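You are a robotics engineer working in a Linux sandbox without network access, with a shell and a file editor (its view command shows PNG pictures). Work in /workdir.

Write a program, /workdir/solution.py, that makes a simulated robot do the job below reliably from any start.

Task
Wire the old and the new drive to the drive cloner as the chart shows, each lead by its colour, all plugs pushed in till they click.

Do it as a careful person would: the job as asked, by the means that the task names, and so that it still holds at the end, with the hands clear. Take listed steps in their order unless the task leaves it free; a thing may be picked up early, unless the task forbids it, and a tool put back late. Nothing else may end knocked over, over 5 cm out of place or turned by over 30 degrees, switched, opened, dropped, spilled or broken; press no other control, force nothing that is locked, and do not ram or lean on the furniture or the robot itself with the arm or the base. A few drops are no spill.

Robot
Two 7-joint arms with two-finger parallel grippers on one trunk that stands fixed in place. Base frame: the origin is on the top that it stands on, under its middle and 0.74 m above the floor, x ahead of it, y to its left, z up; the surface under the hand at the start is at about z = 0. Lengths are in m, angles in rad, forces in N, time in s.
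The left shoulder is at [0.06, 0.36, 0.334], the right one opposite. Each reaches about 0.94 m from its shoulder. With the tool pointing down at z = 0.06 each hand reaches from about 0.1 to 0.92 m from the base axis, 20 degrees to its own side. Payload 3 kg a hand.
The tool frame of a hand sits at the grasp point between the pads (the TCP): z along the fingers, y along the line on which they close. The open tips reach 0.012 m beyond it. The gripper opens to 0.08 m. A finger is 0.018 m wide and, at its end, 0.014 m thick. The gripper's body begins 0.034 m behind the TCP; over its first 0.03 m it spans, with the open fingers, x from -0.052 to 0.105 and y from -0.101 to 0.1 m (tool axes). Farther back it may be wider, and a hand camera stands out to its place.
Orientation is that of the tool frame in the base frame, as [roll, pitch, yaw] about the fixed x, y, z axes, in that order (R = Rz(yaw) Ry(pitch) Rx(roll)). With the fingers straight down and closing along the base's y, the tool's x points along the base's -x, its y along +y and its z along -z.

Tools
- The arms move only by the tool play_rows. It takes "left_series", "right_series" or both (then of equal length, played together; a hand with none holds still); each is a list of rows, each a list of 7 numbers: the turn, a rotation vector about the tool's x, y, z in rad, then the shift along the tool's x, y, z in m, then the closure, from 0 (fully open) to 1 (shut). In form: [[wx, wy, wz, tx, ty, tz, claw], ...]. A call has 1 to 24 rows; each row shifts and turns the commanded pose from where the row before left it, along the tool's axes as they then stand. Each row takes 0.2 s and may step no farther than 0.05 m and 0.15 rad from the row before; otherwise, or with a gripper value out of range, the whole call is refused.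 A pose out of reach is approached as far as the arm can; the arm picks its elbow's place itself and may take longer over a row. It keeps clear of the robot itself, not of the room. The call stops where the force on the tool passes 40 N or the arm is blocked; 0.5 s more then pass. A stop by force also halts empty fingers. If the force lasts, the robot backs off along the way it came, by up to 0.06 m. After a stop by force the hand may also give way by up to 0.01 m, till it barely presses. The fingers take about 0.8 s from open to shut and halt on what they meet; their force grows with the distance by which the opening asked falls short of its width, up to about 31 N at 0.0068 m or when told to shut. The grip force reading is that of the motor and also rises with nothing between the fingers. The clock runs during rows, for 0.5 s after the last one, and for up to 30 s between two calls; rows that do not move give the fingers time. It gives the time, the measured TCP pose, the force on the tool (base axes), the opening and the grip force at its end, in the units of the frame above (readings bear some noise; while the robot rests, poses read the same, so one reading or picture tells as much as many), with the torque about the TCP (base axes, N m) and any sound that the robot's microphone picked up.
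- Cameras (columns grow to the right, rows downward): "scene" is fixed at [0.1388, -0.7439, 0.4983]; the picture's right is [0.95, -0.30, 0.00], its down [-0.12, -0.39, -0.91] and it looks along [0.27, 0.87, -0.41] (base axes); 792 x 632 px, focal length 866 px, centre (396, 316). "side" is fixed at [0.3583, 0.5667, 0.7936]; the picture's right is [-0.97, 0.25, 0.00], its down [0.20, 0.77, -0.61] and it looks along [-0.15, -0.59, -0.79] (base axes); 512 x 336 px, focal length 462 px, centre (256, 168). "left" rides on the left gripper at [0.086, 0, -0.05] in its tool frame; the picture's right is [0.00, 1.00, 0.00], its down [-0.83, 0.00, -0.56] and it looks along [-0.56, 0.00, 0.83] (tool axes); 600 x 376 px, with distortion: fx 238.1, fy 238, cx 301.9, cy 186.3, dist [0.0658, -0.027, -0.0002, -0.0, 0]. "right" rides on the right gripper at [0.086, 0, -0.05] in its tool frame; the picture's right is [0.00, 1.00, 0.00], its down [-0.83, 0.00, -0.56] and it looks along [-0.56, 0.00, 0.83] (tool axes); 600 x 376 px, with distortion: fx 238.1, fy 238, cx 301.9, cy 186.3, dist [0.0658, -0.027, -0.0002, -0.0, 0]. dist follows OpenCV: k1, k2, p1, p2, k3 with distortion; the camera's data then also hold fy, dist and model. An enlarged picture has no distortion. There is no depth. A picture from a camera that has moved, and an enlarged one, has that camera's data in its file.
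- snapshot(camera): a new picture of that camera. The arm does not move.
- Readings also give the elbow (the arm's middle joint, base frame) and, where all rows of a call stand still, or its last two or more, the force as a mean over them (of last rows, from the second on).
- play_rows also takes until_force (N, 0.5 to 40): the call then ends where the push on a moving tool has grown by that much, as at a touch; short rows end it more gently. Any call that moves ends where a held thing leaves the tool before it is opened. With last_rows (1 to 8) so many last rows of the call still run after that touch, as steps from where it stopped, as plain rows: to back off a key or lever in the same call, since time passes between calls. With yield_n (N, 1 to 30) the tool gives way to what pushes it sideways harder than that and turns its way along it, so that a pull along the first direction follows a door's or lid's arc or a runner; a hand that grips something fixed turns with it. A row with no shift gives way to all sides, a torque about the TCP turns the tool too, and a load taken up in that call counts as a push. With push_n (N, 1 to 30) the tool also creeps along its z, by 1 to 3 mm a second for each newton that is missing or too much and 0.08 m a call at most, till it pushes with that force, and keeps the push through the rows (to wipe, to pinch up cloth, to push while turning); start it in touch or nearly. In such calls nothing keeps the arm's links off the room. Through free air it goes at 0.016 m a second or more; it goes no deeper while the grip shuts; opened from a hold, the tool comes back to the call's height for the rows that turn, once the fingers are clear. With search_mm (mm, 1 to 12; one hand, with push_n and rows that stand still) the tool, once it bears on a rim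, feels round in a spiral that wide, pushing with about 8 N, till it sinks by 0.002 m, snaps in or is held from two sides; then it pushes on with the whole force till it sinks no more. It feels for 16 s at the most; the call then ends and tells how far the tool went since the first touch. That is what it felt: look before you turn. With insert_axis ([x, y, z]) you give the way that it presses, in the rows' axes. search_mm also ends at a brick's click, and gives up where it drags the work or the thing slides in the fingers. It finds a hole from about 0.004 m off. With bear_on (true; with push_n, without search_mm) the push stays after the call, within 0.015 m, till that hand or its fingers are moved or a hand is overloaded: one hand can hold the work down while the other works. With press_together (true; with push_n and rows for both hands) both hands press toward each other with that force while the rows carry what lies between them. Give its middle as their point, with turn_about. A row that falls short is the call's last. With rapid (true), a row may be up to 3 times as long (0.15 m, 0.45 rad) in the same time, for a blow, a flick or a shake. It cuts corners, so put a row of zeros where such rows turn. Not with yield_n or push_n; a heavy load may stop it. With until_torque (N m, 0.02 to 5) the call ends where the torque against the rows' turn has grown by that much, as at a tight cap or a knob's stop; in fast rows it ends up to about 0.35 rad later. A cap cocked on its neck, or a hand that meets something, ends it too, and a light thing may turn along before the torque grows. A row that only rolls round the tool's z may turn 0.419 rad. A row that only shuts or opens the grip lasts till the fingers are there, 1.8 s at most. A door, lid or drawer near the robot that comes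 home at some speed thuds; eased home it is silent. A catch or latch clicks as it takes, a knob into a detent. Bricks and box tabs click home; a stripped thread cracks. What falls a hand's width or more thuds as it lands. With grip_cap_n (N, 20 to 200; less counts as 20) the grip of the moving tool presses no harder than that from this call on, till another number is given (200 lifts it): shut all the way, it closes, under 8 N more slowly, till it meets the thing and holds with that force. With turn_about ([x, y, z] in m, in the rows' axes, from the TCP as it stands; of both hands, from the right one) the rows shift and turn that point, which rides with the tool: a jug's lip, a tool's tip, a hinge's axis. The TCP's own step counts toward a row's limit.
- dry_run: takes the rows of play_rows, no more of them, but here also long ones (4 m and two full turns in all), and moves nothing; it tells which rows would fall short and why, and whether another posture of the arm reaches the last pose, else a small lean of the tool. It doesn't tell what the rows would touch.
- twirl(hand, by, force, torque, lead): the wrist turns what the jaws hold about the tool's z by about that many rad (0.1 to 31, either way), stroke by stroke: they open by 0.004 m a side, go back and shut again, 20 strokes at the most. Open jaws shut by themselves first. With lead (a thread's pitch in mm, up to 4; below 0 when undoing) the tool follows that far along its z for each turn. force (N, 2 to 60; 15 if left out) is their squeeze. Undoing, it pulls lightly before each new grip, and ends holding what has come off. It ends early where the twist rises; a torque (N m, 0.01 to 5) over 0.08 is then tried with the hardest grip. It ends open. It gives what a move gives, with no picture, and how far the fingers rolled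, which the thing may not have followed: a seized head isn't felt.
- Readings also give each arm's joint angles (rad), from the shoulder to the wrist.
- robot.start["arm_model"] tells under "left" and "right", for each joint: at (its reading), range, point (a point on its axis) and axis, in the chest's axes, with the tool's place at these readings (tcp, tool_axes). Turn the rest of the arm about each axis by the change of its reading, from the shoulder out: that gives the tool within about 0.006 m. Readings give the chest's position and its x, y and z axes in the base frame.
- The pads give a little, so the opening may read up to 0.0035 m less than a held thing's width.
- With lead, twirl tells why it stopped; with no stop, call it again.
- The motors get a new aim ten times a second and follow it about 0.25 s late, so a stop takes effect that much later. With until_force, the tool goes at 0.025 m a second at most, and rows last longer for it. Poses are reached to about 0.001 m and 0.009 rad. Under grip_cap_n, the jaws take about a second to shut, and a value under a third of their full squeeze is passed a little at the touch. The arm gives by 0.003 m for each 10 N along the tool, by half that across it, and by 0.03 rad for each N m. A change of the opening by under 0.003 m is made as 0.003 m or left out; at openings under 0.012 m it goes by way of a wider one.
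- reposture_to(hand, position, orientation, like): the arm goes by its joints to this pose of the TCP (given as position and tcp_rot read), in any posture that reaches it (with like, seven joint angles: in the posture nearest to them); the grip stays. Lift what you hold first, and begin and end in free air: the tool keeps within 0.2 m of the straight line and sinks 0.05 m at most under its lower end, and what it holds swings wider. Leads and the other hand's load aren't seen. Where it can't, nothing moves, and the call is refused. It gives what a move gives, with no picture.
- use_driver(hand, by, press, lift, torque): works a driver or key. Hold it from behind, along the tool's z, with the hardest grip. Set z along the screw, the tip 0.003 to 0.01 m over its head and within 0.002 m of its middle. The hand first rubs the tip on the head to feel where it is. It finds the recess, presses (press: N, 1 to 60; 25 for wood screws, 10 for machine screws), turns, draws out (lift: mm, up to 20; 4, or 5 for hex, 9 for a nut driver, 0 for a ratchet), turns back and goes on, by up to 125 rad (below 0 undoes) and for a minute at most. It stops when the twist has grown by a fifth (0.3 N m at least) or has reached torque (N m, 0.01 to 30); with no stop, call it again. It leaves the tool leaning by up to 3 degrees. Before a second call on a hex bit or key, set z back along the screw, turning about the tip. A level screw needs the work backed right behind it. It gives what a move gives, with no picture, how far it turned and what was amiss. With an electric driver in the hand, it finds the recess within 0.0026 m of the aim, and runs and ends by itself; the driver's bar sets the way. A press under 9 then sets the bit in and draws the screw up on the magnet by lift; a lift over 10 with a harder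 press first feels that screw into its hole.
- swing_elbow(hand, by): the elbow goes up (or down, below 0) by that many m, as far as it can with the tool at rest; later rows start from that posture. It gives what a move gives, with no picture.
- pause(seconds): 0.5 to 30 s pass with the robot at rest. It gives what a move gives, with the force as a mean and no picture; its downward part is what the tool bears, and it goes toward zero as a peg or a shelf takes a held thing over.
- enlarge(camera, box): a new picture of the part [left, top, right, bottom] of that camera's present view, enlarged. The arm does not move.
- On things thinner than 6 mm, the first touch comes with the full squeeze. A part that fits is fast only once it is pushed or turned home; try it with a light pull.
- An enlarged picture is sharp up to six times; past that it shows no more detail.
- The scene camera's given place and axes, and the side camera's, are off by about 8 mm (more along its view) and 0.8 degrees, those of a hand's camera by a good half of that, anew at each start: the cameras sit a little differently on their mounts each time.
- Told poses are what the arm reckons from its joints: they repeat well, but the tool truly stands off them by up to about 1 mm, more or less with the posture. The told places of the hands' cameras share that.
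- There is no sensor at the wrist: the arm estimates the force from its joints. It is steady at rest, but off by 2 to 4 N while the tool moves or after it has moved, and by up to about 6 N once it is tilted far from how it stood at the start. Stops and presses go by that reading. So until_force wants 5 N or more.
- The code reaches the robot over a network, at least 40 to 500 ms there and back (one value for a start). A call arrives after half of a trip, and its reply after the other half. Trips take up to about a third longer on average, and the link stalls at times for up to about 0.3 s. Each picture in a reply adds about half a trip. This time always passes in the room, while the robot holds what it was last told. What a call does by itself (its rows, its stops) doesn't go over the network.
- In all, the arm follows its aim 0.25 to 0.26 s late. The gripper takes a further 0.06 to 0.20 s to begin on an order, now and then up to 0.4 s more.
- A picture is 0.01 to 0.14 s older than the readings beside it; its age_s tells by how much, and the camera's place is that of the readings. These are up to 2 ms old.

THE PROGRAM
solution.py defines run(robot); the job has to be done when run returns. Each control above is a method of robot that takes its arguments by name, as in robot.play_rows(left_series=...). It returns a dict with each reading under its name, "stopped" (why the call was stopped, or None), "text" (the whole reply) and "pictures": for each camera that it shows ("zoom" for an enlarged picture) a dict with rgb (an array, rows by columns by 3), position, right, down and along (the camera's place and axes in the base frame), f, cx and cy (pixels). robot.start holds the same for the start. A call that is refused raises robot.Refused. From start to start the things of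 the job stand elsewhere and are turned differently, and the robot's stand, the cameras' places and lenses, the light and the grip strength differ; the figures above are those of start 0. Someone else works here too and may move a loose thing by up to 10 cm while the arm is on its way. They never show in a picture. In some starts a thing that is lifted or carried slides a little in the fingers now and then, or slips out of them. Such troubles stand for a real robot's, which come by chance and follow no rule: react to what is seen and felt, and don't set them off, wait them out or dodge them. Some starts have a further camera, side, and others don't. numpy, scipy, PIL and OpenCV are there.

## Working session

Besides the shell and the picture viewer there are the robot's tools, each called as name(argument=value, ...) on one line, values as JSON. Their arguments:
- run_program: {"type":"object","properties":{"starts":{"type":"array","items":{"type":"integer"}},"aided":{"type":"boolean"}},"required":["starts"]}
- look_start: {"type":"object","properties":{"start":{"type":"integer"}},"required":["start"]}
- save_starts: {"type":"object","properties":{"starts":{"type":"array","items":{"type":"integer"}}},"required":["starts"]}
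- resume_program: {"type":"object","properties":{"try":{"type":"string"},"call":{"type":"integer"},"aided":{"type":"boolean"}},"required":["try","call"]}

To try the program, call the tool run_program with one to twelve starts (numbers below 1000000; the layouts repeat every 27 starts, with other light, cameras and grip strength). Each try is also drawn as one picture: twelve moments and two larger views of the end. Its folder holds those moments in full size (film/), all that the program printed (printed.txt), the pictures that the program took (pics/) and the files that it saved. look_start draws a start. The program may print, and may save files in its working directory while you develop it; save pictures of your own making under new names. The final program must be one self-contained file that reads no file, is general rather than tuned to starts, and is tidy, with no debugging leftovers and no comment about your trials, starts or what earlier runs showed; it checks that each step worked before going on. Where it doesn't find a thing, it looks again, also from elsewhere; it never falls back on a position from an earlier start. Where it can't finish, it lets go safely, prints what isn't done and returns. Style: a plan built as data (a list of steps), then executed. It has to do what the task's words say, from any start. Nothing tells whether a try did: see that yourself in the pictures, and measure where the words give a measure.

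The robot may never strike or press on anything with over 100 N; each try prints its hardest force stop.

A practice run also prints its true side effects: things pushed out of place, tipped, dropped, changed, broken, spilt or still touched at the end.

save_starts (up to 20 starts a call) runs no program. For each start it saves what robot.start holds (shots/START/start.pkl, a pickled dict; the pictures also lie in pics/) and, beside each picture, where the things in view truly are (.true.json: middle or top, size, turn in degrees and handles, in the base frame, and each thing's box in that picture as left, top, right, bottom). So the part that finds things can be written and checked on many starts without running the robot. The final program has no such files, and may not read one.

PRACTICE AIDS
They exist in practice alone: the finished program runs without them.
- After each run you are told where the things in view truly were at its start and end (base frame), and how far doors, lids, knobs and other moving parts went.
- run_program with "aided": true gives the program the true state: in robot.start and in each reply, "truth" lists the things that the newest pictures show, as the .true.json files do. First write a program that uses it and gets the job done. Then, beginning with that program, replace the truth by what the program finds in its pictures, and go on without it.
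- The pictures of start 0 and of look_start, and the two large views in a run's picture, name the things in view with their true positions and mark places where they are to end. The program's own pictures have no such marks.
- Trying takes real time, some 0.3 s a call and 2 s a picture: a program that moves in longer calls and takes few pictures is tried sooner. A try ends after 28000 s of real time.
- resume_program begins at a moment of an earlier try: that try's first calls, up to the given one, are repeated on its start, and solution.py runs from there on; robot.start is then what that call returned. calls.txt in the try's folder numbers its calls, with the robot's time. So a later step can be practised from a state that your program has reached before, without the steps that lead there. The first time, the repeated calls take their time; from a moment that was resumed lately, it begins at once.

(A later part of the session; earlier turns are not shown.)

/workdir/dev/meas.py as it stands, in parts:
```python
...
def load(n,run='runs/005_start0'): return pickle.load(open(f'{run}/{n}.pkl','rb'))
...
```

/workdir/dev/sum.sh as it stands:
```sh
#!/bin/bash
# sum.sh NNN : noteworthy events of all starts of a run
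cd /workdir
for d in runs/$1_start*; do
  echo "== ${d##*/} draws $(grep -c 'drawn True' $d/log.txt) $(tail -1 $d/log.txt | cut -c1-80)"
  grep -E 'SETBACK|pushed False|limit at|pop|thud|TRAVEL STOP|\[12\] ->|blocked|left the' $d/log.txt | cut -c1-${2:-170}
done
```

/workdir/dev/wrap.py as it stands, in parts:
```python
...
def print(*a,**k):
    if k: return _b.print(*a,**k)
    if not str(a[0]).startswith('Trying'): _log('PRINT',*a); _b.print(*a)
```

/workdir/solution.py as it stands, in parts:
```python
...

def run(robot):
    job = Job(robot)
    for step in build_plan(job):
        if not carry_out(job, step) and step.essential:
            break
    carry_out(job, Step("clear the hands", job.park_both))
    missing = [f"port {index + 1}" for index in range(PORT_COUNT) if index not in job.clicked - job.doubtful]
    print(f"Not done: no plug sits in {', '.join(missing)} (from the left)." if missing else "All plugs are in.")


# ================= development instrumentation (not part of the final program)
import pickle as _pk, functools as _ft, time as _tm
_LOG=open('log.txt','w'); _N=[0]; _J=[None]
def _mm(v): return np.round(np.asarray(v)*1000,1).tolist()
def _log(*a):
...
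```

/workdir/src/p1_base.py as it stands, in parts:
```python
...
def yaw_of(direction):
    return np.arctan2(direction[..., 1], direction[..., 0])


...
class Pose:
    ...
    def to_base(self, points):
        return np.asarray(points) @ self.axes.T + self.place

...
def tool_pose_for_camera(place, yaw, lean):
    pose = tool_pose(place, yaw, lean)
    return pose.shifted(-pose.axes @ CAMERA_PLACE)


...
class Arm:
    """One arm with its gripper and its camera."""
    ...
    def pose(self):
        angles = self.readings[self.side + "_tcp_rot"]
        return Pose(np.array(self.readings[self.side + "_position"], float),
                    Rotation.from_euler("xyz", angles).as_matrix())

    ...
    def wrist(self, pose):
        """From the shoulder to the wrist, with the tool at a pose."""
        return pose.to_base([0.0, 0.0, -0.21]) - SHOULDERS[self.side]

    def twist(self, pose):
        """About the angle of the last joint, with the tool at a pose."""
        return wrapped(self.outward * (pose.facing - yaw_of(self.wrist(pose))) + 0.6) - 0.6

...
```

run_program(starts=[1001,20013,30027,40041,50055,60069,70083,80097,90111,100125,110139,120153])

```text
start 1001: the program ran to its end; ended at 960 s after 561 calls; force stops 0; side effects: none; picture: runs/023_start1001/film.png
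truly, at the start (base frame, m): yellow power lead middle [0.223, 0.093, 0.003]; yellow plug middle [0.321, 0.128, 0.005], turned -96.0 degrees; yellow plug middle [0.311, 0.038, 0.005], turned -96.0 degrees; red data lead middle [0.2, 0.194, 0.003]; red plug middle [0.254, 0.281, 0.005], turned -58.0 degrees; red plug middle [0.303, 0.205, 0.005], turned -58.0 degrees; blue data lead middle [0.233, -0.256, 0.003]; blue plug middle [0.324, -0.209, 0.005], turned -89.0 degrees; blue plug middle [0.326, -0.299, 0.005], turned -89.0 degrees; green power lead middle [0.189, -0.126, 0.003]; green plug middle [0.259, -0.051, 0.005], turned -68.0 degrees; green plug middle [0.292, -0.135, 0.005], turned -68.0 degrees; wiring chart middle [0.59, 0.01, 0.133], turned -89.0 degrees
truly, at the end (base frame, m): yellow power lead middle [0.262, 0.121, 0.02]; yellow plug middle [0.352, 0.17, 0.036], turned -90.0 degrees; yellow plug middle [0.352, 0.072, 0.036], turned -90.0 degrees; red data lead middle [0.274, 0.127, 0.027]; red plug middle [0.352, 0.23, 0.036], turned -89.0 degrees; red plug middle [0.352, 0.025, 0.036], turned -91.0 degrees; blue data lead middle [0.274, -0.128, 0.027]; blue plug middle [0.352, -0.025, 0.036], turned -89.0 degrees; blue plug middle [0.352, -0.23, 0.037], turned -90.0 degrees; green power lead middle [0.262, -0.121, 0.02]; green plug middle [0.352, -0.072, 0.036], turned -90.0 degrees; green plug middle [0.352, -0.17, 0.036], turned -90.0 degrees; thumb nut middle [0.185, -0.696, 0.102], turned -90.0 degrees; fan guard middle [0.165, -0.676, 0.091], turned -90.0 degrees; new filter middle [0.165, -0.676, 0.083], turned -90.0 degrees; leaflet middle [0.444, -0.7, 0.133], turned -90.0 degrees
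All plugs are in.

start 20013: the program ran to its end; ended at 524 s after 369 calls; force stops 0; side effects: none; picture: runs/023_start20013/film.png
truly, at the start (base frame, m): yellow power lead middle [0.256, 0.019, 0.003]; yellow plug middle [0.339, 0.081, 0.005], turned -79.0 degrees; yellow plug middle [0.356, -0.008, 0.005], turned -79.0 degrees; red data lead middle [0.153, 0.177, 0.003]; red plug middle [0.249, 0.212, 0.005], turned -96.0 degrees; red plug middle [0.24, 0.122, 0.005], turned -96.0 degrees; blue data lead middle [0.273, -0.222, 0.003]; blue plug middle [0.369, -0.17, 0.005], turned -96.0 degrees; blue plug middle [0.36, -0.259, 0.005], turned -96.0 degrees; green power lead middle [0.188, -0.113, 0.003]; green plug middle [0.284, -0.077, 0.005], turned -95.0 degrees; green plug middle [0.276, -0.166, 0.005], turned -95.0 degrees; wiring chart middle [0.644, -0.05, 0.133], turned -90.0 degrees
truly, at the end (base frame, m): yellow power lead middle [0.312, 0.071, 0.019]; yellow plug middle [0.402, 0.12, 0.036], turned -90.0 degrees; yellow plug middle [0.402, 0.022, 0.036], turned -90.0 degrees; red data lead middle [0.324, 0.077, 0.026]; red plug middle [0.402, 0.18, 0.036], turned -88.0 degrees; red plug middle [0.402, -0.025, 0.036], turned -91.0 degrees; blue data lead middle [0.325, -0.183, 0.023]; blue plug middle [0.402, -0.075, 0.036], turned -89.0 degrees; blue plug middle [0.402, -0.279, 0.036], turned -92.0 degrees; green power lead middle [0.312, -0.171, 0.022]; green plug middle [0.402, -0.122, 0.036], turned -90.0 degrees; green plug middle [0.403, -0.22, 0.036], turned -90.0 degrees; thumb nut middle [0.235, -0.746, 0.102], turned -90.0 degrees; thumb nut middle [0.195, -0.706, 0.102], turned -90.0 degrees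; fan guard middle [0.215, -0.726, 0.091], turned -90.0 degrees; new filter middle [0.215, -0.726, 0.083], turned -90.0 degrees
All plugs are in.

start 30027: the program ran to its end; ended at 658 s after 453 calls; force stops 0; side effects: none; picture: runs/023_start30027/film.png
truly, at the start (base frame, m): yellow power lead middle [0.228, 0.036, 0.003]; yellow plug middle [0.306, 0.104, 0.005], turned -75.0 degrees; yellow plug middle [0.329, 0.018, 0.005], turned -75.0 degrees; red data lead middle [0.233, 0.269, 0.003]; red plug middle [0.33, 0.303, 0.005], turned -96.0 degrees; red plug middle [0.32, 0.214, 0.005], turned -96.0 degrees; blue data lead middle [0.228, -0.245, 0.003]; blue plug middle [0.312, -0.185, 0.005], turned -80.0 degrees; blue plug middle [0.327, -0.273, 0.005], turned -80.0 degrees; green power lead middle [0.223, -0.095, 0.003]; green plug middle [0.306, -0.035, 0.005], turned -80.0 degrees; green plug middle [0.322, -0.123, 0.005], turned -80.0 degrees; wiring chart middle [0.644, 0.0, 0.133], turned -90.0 degrees
truly, at the end (base frame, m): yellow power lead middle [0.312, 0.121, 0.02]; yellow plug middle [0.402, 0.17, 0.036], turned -90.0 degrees; yellow plug middle [0.402, 0.072, 0.036], turned -90.0 degrees; red data lead middle [0.324, 0.126, 0.027]; red plug middle [0.402, 0.229, 0.036], turned -88.0 degrees; red plug middle [0.402, 0.025, 0.037], turned -89.0 degrees; blue data lead middle [0.325, -0.126, 0.027]; blue plug middle [0.402, -0.025, 0.036], turned -90.0 degrees; blue plug middle [0.402, -0.23, 0.036], turned -91.0 degrees; green power lead middle [0.312, -0.12, 0.019]; green plug middle [0.402, -0.072, 0.036], turned -90.0 degrees; green plug middle [0.402, -0.17, 0.036], turned -90.0 degrees; thumb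 nut middle [0.235, -0.696, 0.102], turned -90.0 degrees; thumb nut middle [0.195, -0.656, 0.102], turned -90.0 degrees; fan guard middle [0.215, -0.676, 0.091], turned -90.0 degrees; new filter middle [0.215, -0.676, 0.083], turned -90.0 degrees
All plugs are in.

start 40041: the program ran to its end; ended at 812 s after 537 calls; force stops 0; side effects: none; picture: runs/023_start40041/film.png
truly, at the start (base frame, m): yellow power lead middle [0.168, 0.071, 0.004]; yellow plug middle [0.258, 0.12, 0.005], turned -87.0 degrees; yellow plug middle [0.263, 0.03, 0.005], turned -88.0 degrees; red data lead middle [0.192, 0.187, 0.003]; red plug middle [0.269, 0.256, 0.005], turned -74.0 degrees; red plug middle [0.294, 0.169, 0.005], turned -74.0 degrees; blue data lead middle [0.168, -0.1, 0.003]; blue plug middle [0.269, -0.084, 0.005], turned -107.0 degrees; blue plug middle [0.243, -0.17, 0.005], turned -107.0 degrees; green power lead middle [0.227, 0.046, 0.003]; green plug middle [0.333, 0.056, 0.005], turned -111.0 degrees; green plug middle [0.294, -0.027, 0.005], turned -107.0 degrees; wiring chart middle [0.599, -0.019, 0.133], turned -90.0 degrees
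truly, at the end (base frame, m): yellow power lead middle [0.262, 0.121, 0.02]; yellow plug middle [0.352, 0.17, 0.036], turned -90.0 degrees; yellow plug middle [0.352, 0.072, 0.036], turned -90.0 degrees; red data lead middle [0.274, 0.127, 0.026]; red plug middle [0.352, 0.23, 0.036], turned -90.0 degrees; red plug middle [0.352, 0.025, 0.036], turned -90.0 degrees; blue data lead middle [0.274, -0.127, 0.022]; blue plug middle [0.352, -0.025, 0.036], turned -89.0 degrees; blue plug middle [0.352, -0.23, 0.036], turned -91.0 degrees; green power lead middle [0.262, -0.116, 0.022]; green plug middle [0.352, -0.072, 0.036], turned -91.0 degrees; green plug middle [0.352, -0.17, 0.037], turned -90.0 degrees; thumb nut middle [0.185, -0.696, 0.102], turned -90.0 degrees; fan guard middle [0.165, -0.676, 0.091], turned -90.0 degrees; new filter middle [0.165, -0.676, 0.083], turned -90.0 degrees; leaflet middle [0.444, -0.7, 0.133], turned -90.0 degrees
All plugs are in.

start 50055: the program ran to its end; ended at 738 s after 452 calls; force stops 1, the hardest at 55 N; side effects: none; picture: runs/023_start50055/film.png
truly, at the start (base frame, m): yellow power lead middle [0.192, 0.118, 0.004]; yellow plug middle [0.277, 0.177, 0.005], turned -81.0 degrees; yellow plug middle [0.29, 0.083, 0.005], turned -83.0 degrees; red data lead middle [0.254, 0.186, 0.003]; red plug middle [0.344, 0.235, 0.005], turned -88.0 degrees; red plug middle [0.349, 0.146, 0.005], turned -86.0 degrees; blue data lead middle [0.274, -0.223, 0.003]; blue plug middle [0.343, -0.147, 0.005], turned -69.0 degrees; blue plug middle [0.376, -0.231, 0.005], turned -69.0 degrees; green power lead middle [0.22, -0.01, 0.003]; green plug middle [0.312, 0.037, 0.005], turned -88.0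 degrees; green plug middle [0.314, -0.053, 0.005], turned -88.0 degrees; wiring chart middle [0.645, 0.052, 0.133], turned -90.0 degrees
truly, at the end (base frame, m): yellow power lead middle [0.312, 0.169, 0.021]; yellow plug middle [0.402, 0.22, 0.037], turned -90.0 degrees; yellow plug middle [0.402, 0.122, 0.036], turned -90.0 degrees; red data lead middle [0.324, 0.178, 0.022]; red plug middle [0.402, 0.28, 0.036], turned -89.0 degrees; red plug middle [0.402, 0.076, 0.036], turned -93.0 degrees; blue data lead middle [0.324, -0.077, 0.027]; blue plug middle [0.402, 0.025, 0.037], turned -90.0 degrees; blue plug middle [0.402, -0.18, 0.036], turned -91.0 degrees; green power lead middle [0.312, -0.07, 0.019]; green plug middle [0.402, -0.022, 0.036], turned -90.0 degrees; green plug middle [0.402, -0.12, 0.036], turned -90.0 degrees; thumb nut middle [0.235, -0.646, 0.102], turned -90.0 degrees; thumb nut middle [0.195, -0.606, 0.102], turned -90.0 degrees; fan guard middle [0.215, -0.626, 0.091], turned -90.0 degrees; new filter middle [0.215, -0.626, 0.083], turned -90.0 degrees
All plugs are in.

start 60069: the program ran to its end; ended at 626 s after 424 calls; force stops 0; side effects: none; picture: runs/023_start60069/film.png
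truly, at the start (base frame, m): yellow power lead middle [0.281, 0.034, 0.003]; yellow plug middle [0.378, 0.067, 0.005], turned -97.0 degrees; yellow plug middle [0.367, -0.023, 0.005], turned -97.0 degrees; red data lead middle [0.164, 0.191, 0.003]; red plug middle [0.266, 0.198, 0.005], turned -112.0 degrees; red plug middle [0.233, 0.114, 0.005], turned -112.0 degrees; blue data lead middle [0.273, -0.221, 0.003]; blue plug middle [0.376, -0.22, 0.005], turned -115.0 degrees; blue plug middle [0.338, -0.301, 0.005], turned -115.0 degrees; green power lead middle [0.178, -0.083, 0.003]; green plug middle [0.276, -0.051, 0.005], turned -97.0 degrees; green plug middle [0.264, -0.14, 0.005], turned -97.0 degrees; wiring chart middle [0.637, -0.065, 0.133], turned -91.0 degrees
truly, at the end (base frame, m): yellow power lead middle [0.312, 0.07, 0.02]; yellow plug middle [0.402, 0.12, 0.036], turned -90.0 degrees; yellow plug middle [0.402, 0.022, 0.036], turned -89.0 degrees; red data lead middle [0.325, 0.08, 0.027]; red plug middle [0.402, 0.18, 0.036], turned -90.0 degrees; red plug middle [0.402, -0.025, 0.036], turned -90.0 degrees; blue data lead middle [0.324, -0.178, 0.023]; blue plug middle [0.402, -0.076, 0.036], turned -88.0 degrees; blue plug middle [0.402, -0.28, 0.036], turned -91.0 degrees; green power lead middle [0.312, -0.17, 0.022]; green plug middle [0.402, -0.122, 0.036], turned -90.0 degrees; green plug middle [0.402, -0.22, 0.036], turned -90.0 degrees; thumb nut middle [0.235, -0.746, 0.102], turned -90.0 degrees; thumb nut middle [0.195, -0.706, 0.102], turned -90.0 degrees; fan guard middle [0.215, -0.726, 0.091], turned -90.0 degrees; new filter middle [0.215, -0.726, 0.083], turned -90.0 degrees
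All plugs are in.

start 70083: the program ran to its end; ended at 887 s after 601 calls; force stops 0; side effects: none; picture: runs/023_start70083/film.png
truly, at the start (base frame, m): yellow power lead middle [0.208, 0.063, 0.003]; yellow plug middle [0.286, 0.13, 0.005], turned -75.0 degrees; yellow plug middle [0.309, 0.043, 0.005], turned -75.0 degrees; red data lead middle [0.294, 0.204, 0.003]; red plug middle [0.394, 0.228, 0.005], turned -103.0 degrees; red plug middle [0.374, 0.14, 0.005], turned -103.0 degrees; blue data lead middle [0.278, -0.212, 0.003]; blue plug middle [0.38, -0.2, 0.005], turned -109.0 degrees; blue plug middle [0.351, -0.285, 0.005], turned -109.0 degrees; green power lead middle [0.275, -0.014, 0.003]; green plug middle [0.368, 0.04, 0.005], turned -92.0 degrees; green plug middle [0.364, -0.05, 0.005], turned -92.0 degrees; wiring chart middle [0.646, -0.016, 0.133], turned -89.0 degrees
truly, at the end (base frame, m): yellow power lead middle [0.312, 0.122, 0.022]; yellow plug middle [0.402, 0.17, 0.036], turned -90.0 degrees; yellow plug middle [0.402, 0.072, 0.036], turned -90.0 degrees; red data lead middle [0.325, 0.127, 0.023]; red plug middle [0.402, 0.23, 0.036], turned -89.0 degrees; red plug middle [0.402, 0.025, 0.036], turned -90.0 degrees; blue data lead middle [0.324, -0.127, 0.026]; blue plug middle [0.402, -0.025, 0.036], turned -90.0 degrees; blue plug middle [0.402, -0.229, 0.036], turned -92.0 degrees; green power lead middle [0.314, -0.133, 0.019]; green plug middle [0.403, -0.072, 0.036], turned -90.0 degrees; green plug middle [0.403, -0.17, 0.036], turned -90.0 degrees; thumb nut middle [0.235, -0.696, 0.102], turned -90.0 degrees; thumb nut middle [0.195, -0.656, 0.102], turned -90.0 degrees;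 fan guard middle [0.215, -0.676, 0.091], turned -90.0 degrees; new filter middle [0.215, -0.676, 0.083], turned -90.0 degrees
All plugs are in.

start 80097: the program ran to its end; ended at 1022 s after 621 calls; force stops 0; side effects: none; picture: runs/023_start80097/film.png
truly, at the start (base frame, m): yellow power lead middle [0.209, 0.058, 0.004]; yellow plug middle [0.313, 0.054, 0.006], turned -118.0 degrees; yellow plug middle [0.269, -0.026, 0.006], turned -118.0 degrees; red data lead middle [0.291, 0.042, 0.003]; red plug middle [0.356, 0.121, 0.005], turned -65.0 degrees; red plug middle [0.394, 0.04, 0.005], turned -64.0 degrees; blue data lead middle [0.263, -0.233, 0.003]; blue plug middle [0.365, -0.239, 0.005], turned -119.0 degrees; blue plug middle [0.321, -0.317, 0.005], turned -119.0 degrees; green power lead middle [0.252, -0.049, 0.003]; green plug middle [0.351, -0.02, 0.005], turned -97.0 degrees; green plug middle [0.336, -0.109, 0.005], turned -100.0 degrees; wiring chart middle [0.644, -0.05, 0.133], turned -90.0 degrees
truly, at the end (base frame, m): yellow power lead middle [0.317, 0.065, 0.039]; yellow plug middle [0.402, 0.12, 0.036], turned -90.0 degrees; yellow plug middle [0.402, 0.022, 0.035], turned -90.0 degrees; red data lead middle [0.324, 0.074, 0.026]; red plug middle [0.402, 0.18, 0.036], turned -90.0 degrees; red plug middle [0.402, -0.025, 0.037], turned -91.0 degrees; blue data lead middle [0.324, -0.176, 0.026]; blue plug middle [0.403, -0.075, 0.036], turned -90.0 degrees; blue plug middle [0.402, -0.279, 0.036], turned -92.0 degrees; green power lead middle [0.312, -0.17, 0.019]; green plug middle [0.403, -0.122, 0.036], turned -90.0 degrees; green plug middle [0.403, -0.22, 0.036], turned -90.0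 degrees; thumb nut middle [0.235, -0.746, 0.102], turned -90.0 degrees; thumb nut middle [0.195, -0.706, 0.102], turned -90.0 degrees; fan guard middle [0.215, -0.726, 0.091], turned -90.0 degrees; new filter middle [0.215, -0.726, 0.083], turned -90.0 degrees
All plugs are in.

start 90111: the program ran to its end; ended at 801 s after 504 calls; force stops 0; side effects: none; picture: runs/023_start90111/film.png
truly, at the start (base frame, m): yellow power lead middle [0.276, -0.015, 0.003]; yellow plug middle [0.348, 0.059, 0.005], turned -70.0 degrees; yellow plug middle [0.379, -0.025, 0.005], turned -70.0 degrees; red data lead middle [0.258, 0.163, 0.003]; red plug middle [0.341, 0.224, 0.005], turned -79.0 degrees; red plug middle [0.358, 0.136, 0.005], turned -79.0 degrees; blue data lead middle [0.271, -0.195, 0.003]; blue plug middle [0.366, -0.153, 0.005], turned -92.0 degrees; blue plug middle [0.362, -0.243, 0.005], turned -92.0 degrees; green power lead middle [0.21, -0.099, 0.003]; green plug middle [0.313, -0.091, 0.005], turned -111.0 degrees; green plug middle [0.279, -0.175, 0.006], turned -111.0 degrees; wiring chart middle [0.646, -0.043, 0.133], turned -89.0 degrees
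truly, at the end (base frame, m): yellow power lead middle [0.312, 0.071, 0.02]; yellow plug middle [0.402, 0.12, 0.036], turned -90.0 degrees; yellow plug middle [0.402, 0.022, 0.036], turned -90.0 degrees; red data lead middle [0.326, 0.076, 0.027]; red plug middle [0.402, 0.18, 0.036], turned -89.0 degrees; red plug middle [0.402, -0.025, 0.036], turned -90.0 degrees; blue data lead middle [0.324, -0.177, 0.022]; blue plug middle [0.402, -0.075, 0.036], turned -88.0 degrees; blue plug middle [0.402, -0.279, 0.036], turned -92.0 degrees; green power lead middle [0.312, -0.168, 0.021]; green plug middle [0.402, -0.122, 0.036], turned -90.0 degrees; green plug middle [0.402, -0.22, 0.036], turned -90.0 degrees; thumb nut middle [0.235, -0.746, 0.102], turned -90.0 degrees; thumb nut middle [0.195, -0.706, 0.102], turned -90.0 degrees; fan guard middle [0.215, -0.726, 0.091], turned -90.0 degrees; new filter middle [0.215, -0.726, 0.083], turned -90.0 degrees
All plugs are in.

start 100125: the program ran to its end; ended at 922 s after 609 calls; force stops 0; side effects: none; picture: runs/023_start100125/film.png
truly, at the start (base frame, m): yellow power lead middle [0.197, 0.03, 0.003]; yellow plug middle [0.3, 0.032, 0.005], turned -114.0 degrees; yellow plug middle [0.263, -0.05, 0.005], turned -114.0 degrees; red data lead middle [0.29, 0.095, 0.003]; red plug middle [0.386, 0.109, 0.005], turned -101.0 degrees; red plug middle [0.369, 0.02, 0.005], turned -101.0 degrees; blue data lead middle [0.318, -0.397, 0.003]; blue plug middle [0.372, -0.31, 0.005], turned -58.0 degrees; blue plug middle [0.42, -0.386, 0.005], turned -58.0 degrees; green power lead middle [0.292, -0.112, 0.003]; green plug middle [0.371, -0.045, 0.005], turned -76.0 degrees;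 green plug middle [0.393, -0.133, 0.005], turned -75.0 degrees; wiring chart middle [0.64, -0.034, 0.133], turned -91.0 degrees
truly, at the end (base frame, m): yellow power lead middle [0.311, 0.072, 0.022]; yellow plug middle [0.402, 0.12, 0.036], turned -90.0 degrees; yellow plug middle [0.402, 0.022, 0.036], turned -92.0 degrees; red data lead middle [0.326, 0.087, 0.024]; red plug middle [0.402, 0.18, 0.036], turned -89.0 degrees; red plug middle [0.402, -0.024, 0.036], turned -92.0 degrees; blue data lead middle [0.323, -0.178, 0.026]; blue plug middle [0.402, -0.076, 0.036], turned -88.0 degrees; blue plug middle [0.402, -0.28, 0.036], turned -90.0 degrees; green power lead middle [0.312, -0.17, 0.019]; green plug middle [0.402, -0.122, 0.036], turned -90.0 degrees; green plug middle [0.402, -0.22, 0.036], turned -90.0 degrees; thumb nut middle [0.235, -0.746, 0.102], turned -90.0 degrees; thumb nut middle [0.195, -0.706, 0.102], turned -90.0 degrees; fan guard middle [0.215, -0.726, 0.091], turned -90.0 degrees; new filter middle [0.215, -0.726, 0.083], turned -90.0 degrees
All plugs are in.

start 110139: the program ran to its end; ended at 648 s after 395 calls; force stops 0; side effects: none; picture: runs/023_start110139/film.png
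truly, at the start (base frame, m): yellow power lead middle [0.256, 0.019, 0.003]; yellow plug middle [0.339, 0.08, 0.005], turned -79.0 degrees; yellow plug middle [0.356, -0.008, 0.005], turned -79.0 degrees; red data lead middle [0.153, 0.177, 0.003]; red plug middle [0.249, 0.212, 0.005], turned -96.0 degrees; red plug middle [0.24, 0.122, 0.005], turned -96.0 degrees; blue data lead middle [0.273, -0.222, 0.003]; blue plug middle [0.369, -0.17, 0.005], turned -96.0 degrees; blue plug middle [0.36, -0.259, 0.005], turned -96.0 degrees; green power lead middle [0.188, -0.113, 0.003]; green plug middle [0.284, -0.077, 0.005], turned -95.0 degrees; green plug middle [0.276, -0.167, 0.005], turned -95.0 degrees; wiring chart middle [0.644, -0.05, 0.133], turned -90.0 degrees
truly, at the end (base frame, m): yellow power lead middle [0.312, 0.071, 0.019]; yellow plug middle [0.402, 0.12, 0.036], turned -90.0 degrees; yellow plug middle [0.402, 0.022, 0.036], turned -90.0 degrees; red data lead middle [0.325, 0.08, 0.027]; red plug middle [0.402, 0.18, 0.036], turned -89.0 degrees; red plug middle [0.402, -0.025, 0.037], turned -90.0 degrees; blue data lead middle [0.325, -0.184, 0.024]; blue plug middle [0.402, -0.076, 0.037], turned -88.0 degrees; blue plug middle [0.402, -0.28, 0.036], turned -91.0 degrees; green power lead middle [0.311, -0.172, 0.023]; green plug middle [0.402, -0.122, 0.036], turned -89.0 degrees; green plug middle [0.402, -0.22, 0.036], turned -90.0 degrees; thumb nut middle [0.235, -0.746, 0.102], turned -90.0 degrees; thumb nut middle [0.195, -0.706, 0.102], turned -90.0 degrees; fan guard middle [0.215, -0.726, 0.091], turned -90.0 degrees; new filter middle [0.215, -0.726, 0.083], turned -90.0 degrees
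All plugs are in.

start 120153: the program ran to its end; ended at 648 s after 466 calls; force stops 0; side effects: none; picture: runs/023_start120153/film.png
truly, at the start (base frame, m): yellow power lead middle [0.228, 0.036, 0.003]; yellow plug middle [0.306, 0.104, 0.005], turned -75.0 degrees; yellow plug middle [0.329, 0.018, 0.005], turned -75.0 degrees; red data lead middle [0.233, 0.269, 0.003]; red plug middle [0.33, 0.303, 0.005], turned -96.0 degrees; red plug middle [0.32, 0.214, 0.005], turned -96.0 degrees; blue data lead middle [0.228, -0.245, 0.003]; blue plug middle [0.312, -0.185, 0.005], turned -80.0 degrees; blue plug middle [0.327, -0.273, 0.005], turned -80.0 degrees; green power lead middle [0.223, -0.095, 0.003]; green plug middle [0.306, -0.035, 0.005], turned -80.0 degrees; green plug middle [0.322, -0.123, 0.005], turned -80.0 degrees; wiring chart middle [0.644, 0.0, 0.133], turned -90.0 degrees
truly, at the end (base frame, m): yellow power lead middle [0.312, 0.121, 0.02]; yellow plug middle [0.402, 0.17, 0.036], turned -89.0 degrees; yellow plug middle [0.402, 0.072, 0.036], turned -90.0 degrees; red data lead middle [0.324, 0.127, 0.027]; red plug middle [0.402, 0.23, 0.036], turned -89.0 degrees; red plug middle [0.402, 0.025, 0.036], turned -90.0 degrees; blue data lead middle [0.324, -0.13, 0.026]; blue plug middle [0.402, -0.025, 0.036], turned -90.0 degrees; blue plug middle [0.402, -0.23, 0.036], turned -91.0 degrees; green power lead middle [0.312, -0.12, 0.019]; green plug middle [0.402, -0.072, 0.036], turned -90.0 degrees; green plug middle [0.402, -0.17, 0.036], turned -90.0 degrees; thumb nut middle [0.235, -0.696, 0.102], turned -90.0 degrees; thumb nut middle [0.195, -0.656, 0.102], turned -90.0 degrees; fan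 guard middle [0.215, -0.676, 0.091], turned -90.0 degrees; new filter middle [0.215, -0.676, 0.083], turned -90.0 degrees
All plugs are in.
```

```bash
cd /workdir && dev/sum.sh 023 220
```

```text
== 023_start1001 draws 7 [561 t=960] PRINT All plugs are in.
[533 t=922]   pushed False short [-1.3, -0.6, 1.7]
== 023_start100125 draws 8 [608 t=922] PRINT All plugs are in.
[392 t=593] SETBACK in connect_end a blue plug is not seen
[404 t=608] SETBACK in connect_end a blue plug is not seen
[446 t=673] SETBACK in travel the left arm does not reach [ 0.305 -0.37   0.16 ]
== 023_start110139 draws 2 [395 t=648] PRINT All plugs are in.
== 023_start120153 draws 4 [466 t=648] PRINT All plugs are in.
[421 t=587]   pushed False short [-1.1, 0.2, 1.8]
== 023_start20013 draws 1 [369 t=524] PRINT All plugs are in.
== 023_start30027 draws 4 [453 t=658] PRINT All plugs are in.
== 023_start40041 draws 7 [537 t=812] PRINT All plugs are in.
== 023_start50055 draws 4 [452 t=738] PRINT All plugs are in.
== 023_start60069 draws 3 [424 t=626] PRINT All plugs are in.
== 023_start70083 draws 9 [601 t=887] PRINT All plugs are in.
== 023_start80097 draws 10 [621 t=1022] PRINT All plugs are in.
== 023_start90111 draws 6 [504 t=801] PRINT All plugs are in.
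```

```bash
cd /workdir && grep -n 'play' runs/023_start50055/log.txt | grep -v 'SANK snap' | cut -c1-260; grep -v 'play_rows$\|enlarge$\|reposture_to$' runs/023_start50055/calls.txt | head; cat runs/023_start50055/printed.txt | tail -5; echo ---; awk -F'[[ ]' '$2>=378 && $2<=470' runs/023_start100125/log.txt | grep -v '\]        [rygo]'| cut -c1-200 | head -50
```

```text
83:[164 t=256]   play right [7] -> row 3 (right hand): TOUCH None [287.7, 18.2, 16.7] F [-0.8, 0.7, 0.8] w 0.0241 []
All plugs are in.
---
[379 t=577]   fit 379 yellow [401.0, 22.7, 36.4] yaw -2 pitch -1 roll 0 m1.00 moved [-0.9, 0.6, 0.2]
[392 t=593] survey left [383, 386, 389, 392]
[392 t=593]        blue [373.0, -310.0, 5.6] yaw 34 pitch 3 roll 6 m1.00
[392 t=593]        blue [361.2, -313.9, 5.0] yaw -173 pitch -8 roll -12 m0.49
[392 t=593] #### order ['green', 'red', 'yellow', 'blue'] blue
[392 t=593] == connect blue 1 attempt 0
[392 t=593] SETBACK in connect_end a blue plug is not seen
[392 t=593] == connect blue 1 attempt 1
[404 t=608] survey left [395, 398, 401, 404]
[404 t=608]        blue [372.7, -309.5, 6.3] yaw 35 pitch 3 roll 7 m1.00
[404 t=608]        blue [416.0, -387.1, 7.1] yaw 27 pitch 2 roll 10 m0.58
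[404 t=608] SETBACK in connect_end a blue plug is not seen
[404 t=608] == connect blue 1 attempt 2
[416 t=622] survey left [407, 410, 413, 416]
[416 t=622]        blue [420.2, -384.4, 7.6] yaw 33 pitch 1 roll 9 m0.95
[416 t=622]        blue [372.9, -309.6, 6.1] yaw 33 pitch 1 roll 6 m0.93
[416 t=622]   ways [] awkward [0, 1]
[416 t=622] DRAW [('blue', 0), ('blue', 1)] False
[416 t=622] take left blue [372.9, -309.6, 6.1] yaw 33 pitch 1 roll 6 m0.93 tool [338.5, -329.9, 12.5] yaw 32 lean -0 clash 0.0 cost 0.8 slack 0.020 strain 0.000
[419 t=629]   fit 419 blue [371.5, -310.0, 5.7] yaw 32 pitch -0 roll 0 m1.00 moved [-1.4, 0.4, -0.4]
[423 t=637]   took w 0.0026 [337.2, -330.5, 12.8] yaw 32 lean 0 [1.178, 1.061, 0.014, 1.244, -0.017, 0.838, 1.751]
[430 t=650]   drawn True [288.7, -260.6, 95.8] yaw -1 lean -0
[443 t=663] survey left [434, 437, 440, 443]
[443 t=663]        blue [384.5, -369.3, 6.1] yaw -5 pitch -3 roll 8 m1.00
[443 t=663]        blue [332.7, -256.4, 6.4] yaw 14 pitch 2 roll 13 m0.97
[443 t=663]   ways [(4, 'unease 0.141 clash 0.0', 'left')] awkward [1]
[443 t=663] DRAW [('blue', 1)] False
[443 t=663] take left blue [384.5, -369.3, 6.1] yaw -5 pitch -3 roll 8 m1.00 tool [304.9, -370.1, 12.5] yaw 6 lean -0 clash 0.0 cost 1.8 slack 0.060 strain 0.018
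[446 t=673] SETBACK in travel the left arm does not reach [ 0.305 -0.37   0.16 ]
[446 t=673] == connect blue 1 attempt 3
[458 t=688] survey left [449, 452, 455, 458]
[458 t=688]        blue [384.5, -370.0, 5.0] yaw -3 pitch -1 roll 11 m0.99
[458 t=688]        blue [332.6, -256.8, 5.5] yaw 13 pitch 1 roll 6 m0.95
[458 t=688]   ways [(4, 'unease 0.142 clash 0.0', 'left')] awkward [1]
[458 t=688] DRAW [('blue', 1)] False
[460 t=694] take right blue [384.5, -370.0, 5.0] yaw -3 pitch -1 roll 11 m0.99 tool [354.5, -368.2, 12.5] yaw -2 lean -0 clash 0.0 cost 0.6 slack 0.010 strain 0.000
[463 t=698]   fit 463 blue [382.8, -369.2, 4.9] yaw -2 pitch -0 roll -1 m1.00 moved [-1.7, 0.6, -0.3]
[467 t=706]   took w 0.0026 [352.6, -366.9, 12.4] yaw -1 lean 0 [-1.691, -0.723, 2.135, 2.794, 1.71, 0.59, -1.136]
```

```bash
cd /workdir && awk -F'[[ ]' '$2>=522 && $2<=545' runs/023_start1001/log.txt | grep -v '\]        [rygbo]'| cut -c1-220; echo; awk -F'[[ ]' '$2>=410 && $2<=433' runs/023_start120153/log.txt | grep -v '\]        [rygbo]'| cut -c1-220
```

```text
[523 t=890]   fit 523 yellow [350.3, 170.1, 36.3] yaw 0 pitch 1 roll -1 m1.00 moved [-1.5, -0.3, 0.1]
[523 t=890] take right yellow [350.3, 170.1, 36.3] yaw 0 pitch 1 roll -1 m1.00 tool [346.3, 170.1, 42.7] yaw 0 lean 5 clash 0.0 cost 0.0 slack 0.000 strain 0.000
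[527 t=894]   fit 527 yellow [349.9, 170.1, 37.0] yaw 0 pitch 1 roll -1 m1.00 moved [-0.4, -0.1, 0.7]
[531 t=901]   took w 0.0241 [345.6, 170.1, 42.3] yaw -0 lean 5 [1.107, 0.62, -0.024, 2.023, -0.136, 0.466, 1.21]
[532 t=919]   play right [30, 4] -> None None [346.4, 169.8, 43.4] F [-4.8, 5.1, -11.4] w 0.0241 [[0.0004, -0.0001, 0.001]]
[533 t=922]   play right [24] -> row 12 (right hand): TOUCH None [346.5, 169.8, 43.5] F [0.4, 1.1, 0.4] w 0.0241 []
[533 t=922]   pushed False short [-1.3, -0.6, 1.7]
[541 t=932]   fit 541 yellow [350.6, 72.3, 35.9] yaw 0 pitch 1 roll 0 m1.00 moved [-1.3, -0.0, 0.1]
[545 t=937]   fit 545 red [351.4, 25.4, 35.9] yaw -1 pitch -0 roll -0 m1.00 moved [-0.5, 0.2, 0.1]

[412 t=559]   took w 0.0161 [240.8, 144.3, 13.5] yaw -47 lean 6 [1.719, 0.646, -0.424, 2.178, 0.36, 0.45, 1.855]
[416 t=572]   fit 416 red [387.2, 25.3, 35.7] yaw -0 pitch -1 roll -0 m0.95 moved [4.0, 0.3, -0.3]
[416 t=572]   hold [-8.9, 0.3, 9.9] pitch -6.2 rim None
[420 t=584]   play right [30, 4] -> row 5 (right hand): SANK None [391.5, 25.4, 47.2] F [-0.5, -0.2, 2.4] w 0.0161 [[0.0048, 0.0003, 0.0023]]
[421 t=587]   play right [24] -> row 10 (right hand): TOUCH None [391.6, 25.4, 47.2] F [-0.3, 0.0, 2.7] w 0.0161 []
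[421 t=587]   pushed False short [-1.1, 0.2, 1.8]
[424 t=589]   fit 424 red [382.9, 25.2, 35.2] yaw 0 pitch -3 roll -0 m0.95 moved [-0.4, -0.2, -0.3]
[424 t=589]   hold [-8.6, 0.1, 10.2] pitch -9.2 rim [0.0, -0.3, -0.1]
[428 t=609]   play right [30, 4] -> None None [389.2, 24.8, 46.3] F [-10.0, -2.0, 11.6] w 0.0161 [[0.0028, -0.0002, 0.0015]]
[429 t=612]   play right [24] -> None snap [393.2, 24.8, 45.1] F [-29.5, -4.7, 11.2] w 0.0161 []
[429 t=612]   pushed True short [1.0, -0.1, 0.4]
```

```bash
cd /workdir && python - <<'E'
L=[l.split() for l in open('runs/023_start50055/calls.txt')]
T=[float(l[1]) for l in L]; N=[l[3] for l in L]
for i in range(1,len(L)-2):
    if N[i]=='reposture_to':
        k=i+1
        while k<len(L) and N[k]=='play_rows': k+=1
        if k-i-1>1 and k<len(L) and N[k]=='enlarge' or T[i]-T[i-1]>7: print(L[i][0],T[i-1],[(N[j][:4],round(T[j]-T[j-1],1)) for j in range(i,min(k+1,len(L)))])
E
grep -v '\]        [rygbo]' runs/023_start50055/log.txt | grep -E 'take|PLUG|drawn|survey' | cut -c1-170 | head -70
```

```text
33 44.8 [('repo', 1.8), ('play', 1.0), ('play', 1.0), ('enla', 0.3)]
41 52.8 [('repo', 1.8), ('play', 1.0), ('play', 0.9), ('enla', 0.3)]
141 217.0 [('repo', 3.4), ('play', 1.8), ('play', 1.0), ('enla', 0.2)]
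[61 t=77] survey right [52, 55, 58, 61]
[61 t=77] PLUG into 0
[61 t=77] take right red [343.1, 236.3, 6.2] yaw 2 pitch 1 roll 2 m1.00 tool [339.1, 236.1, 13.3] yaw 2 lean 5 clash 0.0 cost 0.0 slack 0.000 strain 0.000
[93 t=128] survey right [84, 87, 90, 93]
[93 t=128] PLUG into 3
[93 t=128] take right red [346.4, 148.0, 6.5] yaw -8 pitch 1 roll -3 m0.98 tool [342.5, 148.6, 13.3] yaw -8 lean 5 clash 0.0 cost 0.0 slack 0.000 strain 0.000
[124 t=184] survey right [115, 118, 121, 124]
[124 t=184] take right blue [342.9, -146.5, 5.0] yaw 21 pitch -0 roll 3 m0.88 tool [339.1, -148.0, 13.3] yaw 21 lean 4 clash 0.0 cost 0.0 slack 0.000 strain 0.000
[139 t=216]   drawn True [248.6, -128.1, 95.0] yaw -0 lean 4
[153 t=235] survey right [144, 147, 150, 153]
[153 t=235] take right green [311.2, 38.1, 5.6] yaw 2 pitch 0 roll -0 m0.99 tool [307.2, 38.0, 17.0] yaw 2 lean 4 clash 0.0 cost 0.0 slack 0.000 strain 0.000
[168 t=262]   drawn True [287.0, 17.7, 95.4] yaw 0 lean 4
[181 t=278] survey right [172, 175, 178, 181]
[181 t=278] PLUG into 6
[181 t=278] take right green [313.8, -51.7, 5.3] yaw 2 pitch 1 roll 3 m0.95 tool [309.8, -51.8, 13.3] yaw 2 lean 5 clash 0.0 cost 0.0 slack 0.000 strain 0.000
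[217 t=340] survey right [208, 211, 214, 217]
[217 t=340] PLUG into 5
[217 t=340] take right green [305.5, 22.0, 5.6] yaw 45 pitch 1 roll 1 m0.93 tool [302.7, 19.1, 13.3] yaw 45 lean 5 clash 0.0 cost 0.0 slack 0.000 strain 0.000
[248 t=392] survey right [239, 242, 245, 248]
[248 t=392] take right yellow [323.1, 142.4, 7.6] yaw -8 pitch -4 roll -1 m0.86 tool [274.1, 151.5, 12.5] yaw -12 lean -0 clash 0.0 cost 1.1 slack 0.030 strain 0.000
[263 t=421]   drawn True [204.0, 171.5, 94.5] yaw -3 lean 0
[276 t=437] survey right [267, 270, 273, 276]
[276 t=437] PLUG into 2
[276 t=437] take right yellow [289.4, 84.3, 6.3] yaw 5 pitch 1 roll 2 m0.95 tool [285.5, 84.0, 13.3] yaw 5 lean 5 clash 0.0 cost 0.0 slack 0.000 strain 0.000
[307 t=495] survey right [298, 301, 304, 307]
[307 t=495] take right yellow [287.1, 217.3, 6.5] yaw 43 pitch 3 roll -1 m0.89 tool [258.9, 189.0, 12.5] yaw 47 lean -0 clash 0.0 cost 0.8 slack 0.020 strain 0.000
[322 t=524]   drawn True [218.8, 179.0, 95.0] yaw 4 lean 0
[335 t=540] survey right [326, 329, 332, 335]
[335 t=540] PLUG into 1
[335 t=540] take right yellow [252.4, 204.8, 6.8] yaw 41 pitch 1 roll -0 m0.98 tool [249.4, 202.2, 13.3] yaw 41 lean 5 clash 0.0 cost 0.0 slack 0.000 strain 0.000
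[367 t=596] survey right [358, 361, 364, 367]
[369 t=604] PLUG into 7
[369 t=604] take left blue [337.5, -221.3, 5.0] yaw 14 pitch 2 roll 3 m0.86 tool [333.6, -222.3, 13.3] yaw 14 lean 6 clash 0.0 cost 0.0 slack 0.000 strain 0.000
[402 t=654] survey left [393, 396, 399, 402]
[402 t=654] PLUG into 4
[402 t=654] take left blue [265.8, -113.6, 5.3] yaw 33 pitch 2 roll 2 m0.89 tool [262.4, -115.8, 13.3] yaw 33 lean 6 clash 0.0 cost 0.0 slack 0.000 strain 0.000
```

```bash
cd /workdir && sed -n '136,146p' runs/023_start50055/calls.txt && grep -E '^\[(13[0-9]|14[0-9]) ' runs/023_start50055/log.txt | cut -c1-200; python - <<'E'
import pickle
d=pickle.load(open('/workdir/runs/023_start50055/s0153.pkl','rb')); print(d['row'])
src=open('/workdir/src/p1_base.py').read()
src+='''
def run(robot):
    robot.start.setdefault('pictures',{}); robot.start['pictures'].setdefault('right',None)
    arm=Arm(robot,'right'); print(arm.pose.place,arm.readings['right_joint angles'],arm.readings['right_elbow'],arm.readings['left_position'])
    row=Pose(np.array(%r),np.array(%r))
    goal=tool_pose_for_camera(row.to_base([0,-0.22,0.32]),row.yaw,-0.75)
    above=goal
    like = [-arm.outward * yaw_of(arm.wrist(above)), 0.2, 0.0, 2.2, 0.0, 0.8, arm.twist(above)]
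    print(goal.place,like)
    r=robot.reposture_to(hand='right', position=above.place.tolist(), like=list(map(float, like)),orientation=Rotation.from_matrix(above.axes).as_euler("xyz").tolist())
    print(r['text'][:1500])
    for c in ('scene','right'):
        cv2.imwrite(c+'.png',np.asarray(robot.snapshot(camera=c)['pictures'][c]['rgb'])[...,::-1])
'''%(d['row'][0].tolist(),d['row'][1].tolist())
open('/workdir/solution.py','w').write(src)
E
```

```text
136 210.7 s play_rows
137 212.1 s play_rows
138 213.3 s play_rows
139 215.5 s play_rows
140 217.0 s play_rows
141 220.4 s reposture_to
142 222.2 s play_rows
143 223.2 s play_rows
144 223.4 s enlarge
145 226.3 s reposture_to
146 227.3 s play_rows
[131 t=200]   took w 0.0163 [338.4, -149.0, 13.7] yaw 22 lean 4 [0.726, 0.365, 0.086, 2.805, 0.63, -0.105, -0.201]
[139 t=216]   drawn True [248.6, -128.1, 95.0] yaw -0 lean 4
(array([0.41434868, 0.05027628, 0.        ]), array([[ 0.99999781, -0.00209107,  0.        ],
       [ 0.00209107,  0.99999781,  0.        ],
       [ 0.        ,  0.        ,  1.        ]]))
```

resume_program(try="023_start50055", call=140)

```text
start 50055: the program ran to its end; ended at 221 s after 3 calls; force stops 1, the hardest at 55 N; side effects: none; picture: runs/024_start50055/film.png
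truly, at the start (base frame, m): yellow power lead middle [0.192, 0.118, 0.004]; yellow plug middle [0.277, 0.177, 0.005], turned -81.0 degrees; yellow plug middle [0.29, 0.083, 0.005], turned -83.0 degrees; red data lead middle [0.254, 0.186, 0.003]; red plug middle [0.344, 0.235, 0.005], turned -88.0 degrees; red plug middle [0.349, 0.146, 0.005], turned -86.0 degrees; blue data lead middle [0.274, -0.223, 0.003]; blue plug middle [0.343, -0.147, 0.005], turned -69.0 degrees; blue plug middle [0.376, -0.231, 0.005], turned -69.0 degrees; green power lead middle [0.22, -0.01, 0.003]; green plug middle [0.312, 0.037, 0.005], turned -88.0 degrees; green plug middle [0.314, -0.053, 0.005], turned -88.0 degrees; wiring chart middle [0.645, 0.052, 0.133], turned -90.0 degrees
truly, at the end (base frame, m): yellow power lead middle [0.216, 0.123, 0.003]; yellow plug middle [0.324, 0.142, 0.006], turned -99.0 degrees; yellow plug middle [0.29, 0.083, 0.005], turned -83.0 degrees; red data lead middle [0.327, 0.175, 0.019]; red plug middle [0.402, 0.28, 0.036], turned -89.0 degrees; red plug middle [0.402, 0.075, 0.037], turned -90.0 degrees; blue data lead middle [0.217, -0.212, 0.003]; blue plug middle [0.259, -0.125, 0.005], turned -64.0 degrees; blue plug middle [0.338, -0.222, 0.005], turned -78.0 degrees; green power lead middle [0.22, -0.01, 0.003]; green plug middle [0.312, 0.037, 0.005], turned -88.0 degrees; green plug middle [0.314, -0.053, 0.005], turned -88.0 degrees; wiring chart middle [0.645, 0.052, 0.133], turned -90.0 degrees; red scrap tray middle [0.23, -0.465, 0.013], turned -90.0 degrees; small hard drive middle [0.215, 0.637, 0.04], turned -90.0 degrees; small hard drive middle [0.215, 0.603, 0.04], turned -90.0 degrees
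[ 0.2489 -0.128   0.0954] [2.861, 0.663, -1.545, 2.934, 1.33, 0.62, 0.059] [-0.1061, -0.2258, 0.582] [0.3005, 0.6598, 0.4198]
[ 0.44416414 -0.16966185  0.22431748] [np.float64(0.34690908828559297), 0.2, 0.0, 2.2, 0.0, 0.8, np.float64(0.3448180174345593)]
clock: 220.4
left_position: [0.3008, 0.6598, 0.4199]
left_tcp_rot: [-3.138, -0.003, -2.545]
left_contact_force: [0.2, 1.5, 0.9]
left_ft_torque: [-0.13, -0.08, -0.08]
left_width: 0.0799
left_grip_force: 0.0
left_joint angles: [-0.927, -0.55, 0.026, 2.382, 0.016, 1.314, -0.312]
left_elbow: [0.0051, 0.2829, 0.646]
right_position: [0.3362, -0.0959, 0.0473]
right_tcp_rot: [-3.065, -0.538, 2.81]
right_contact_force: [-2.7, -0.6, 0.9]
right_ft_torque: [-0.03, -0.26, -0.18]
right_width: 0.0799
right_grip_force: 0.1
right_joint angles: [1.564, 0.546, -0.88, 2.431, 0.977, 1.068, 0.183]
right_elbow: [0.1251, -0.1508, 0.5771]
chest position: [0.0001, -0.0002, 0.334]
chest axes: [[1.0, 0.0, 0.0], [0.0, 1.0, 0.0], [0.0, 0.0, 1.0]]
stops so far: 1, the hardest at 55 N
stopped (right hand): the force on the tool passed its limit at 55 N (the readings are from after the stop); the commanded pose is now the measured one
```

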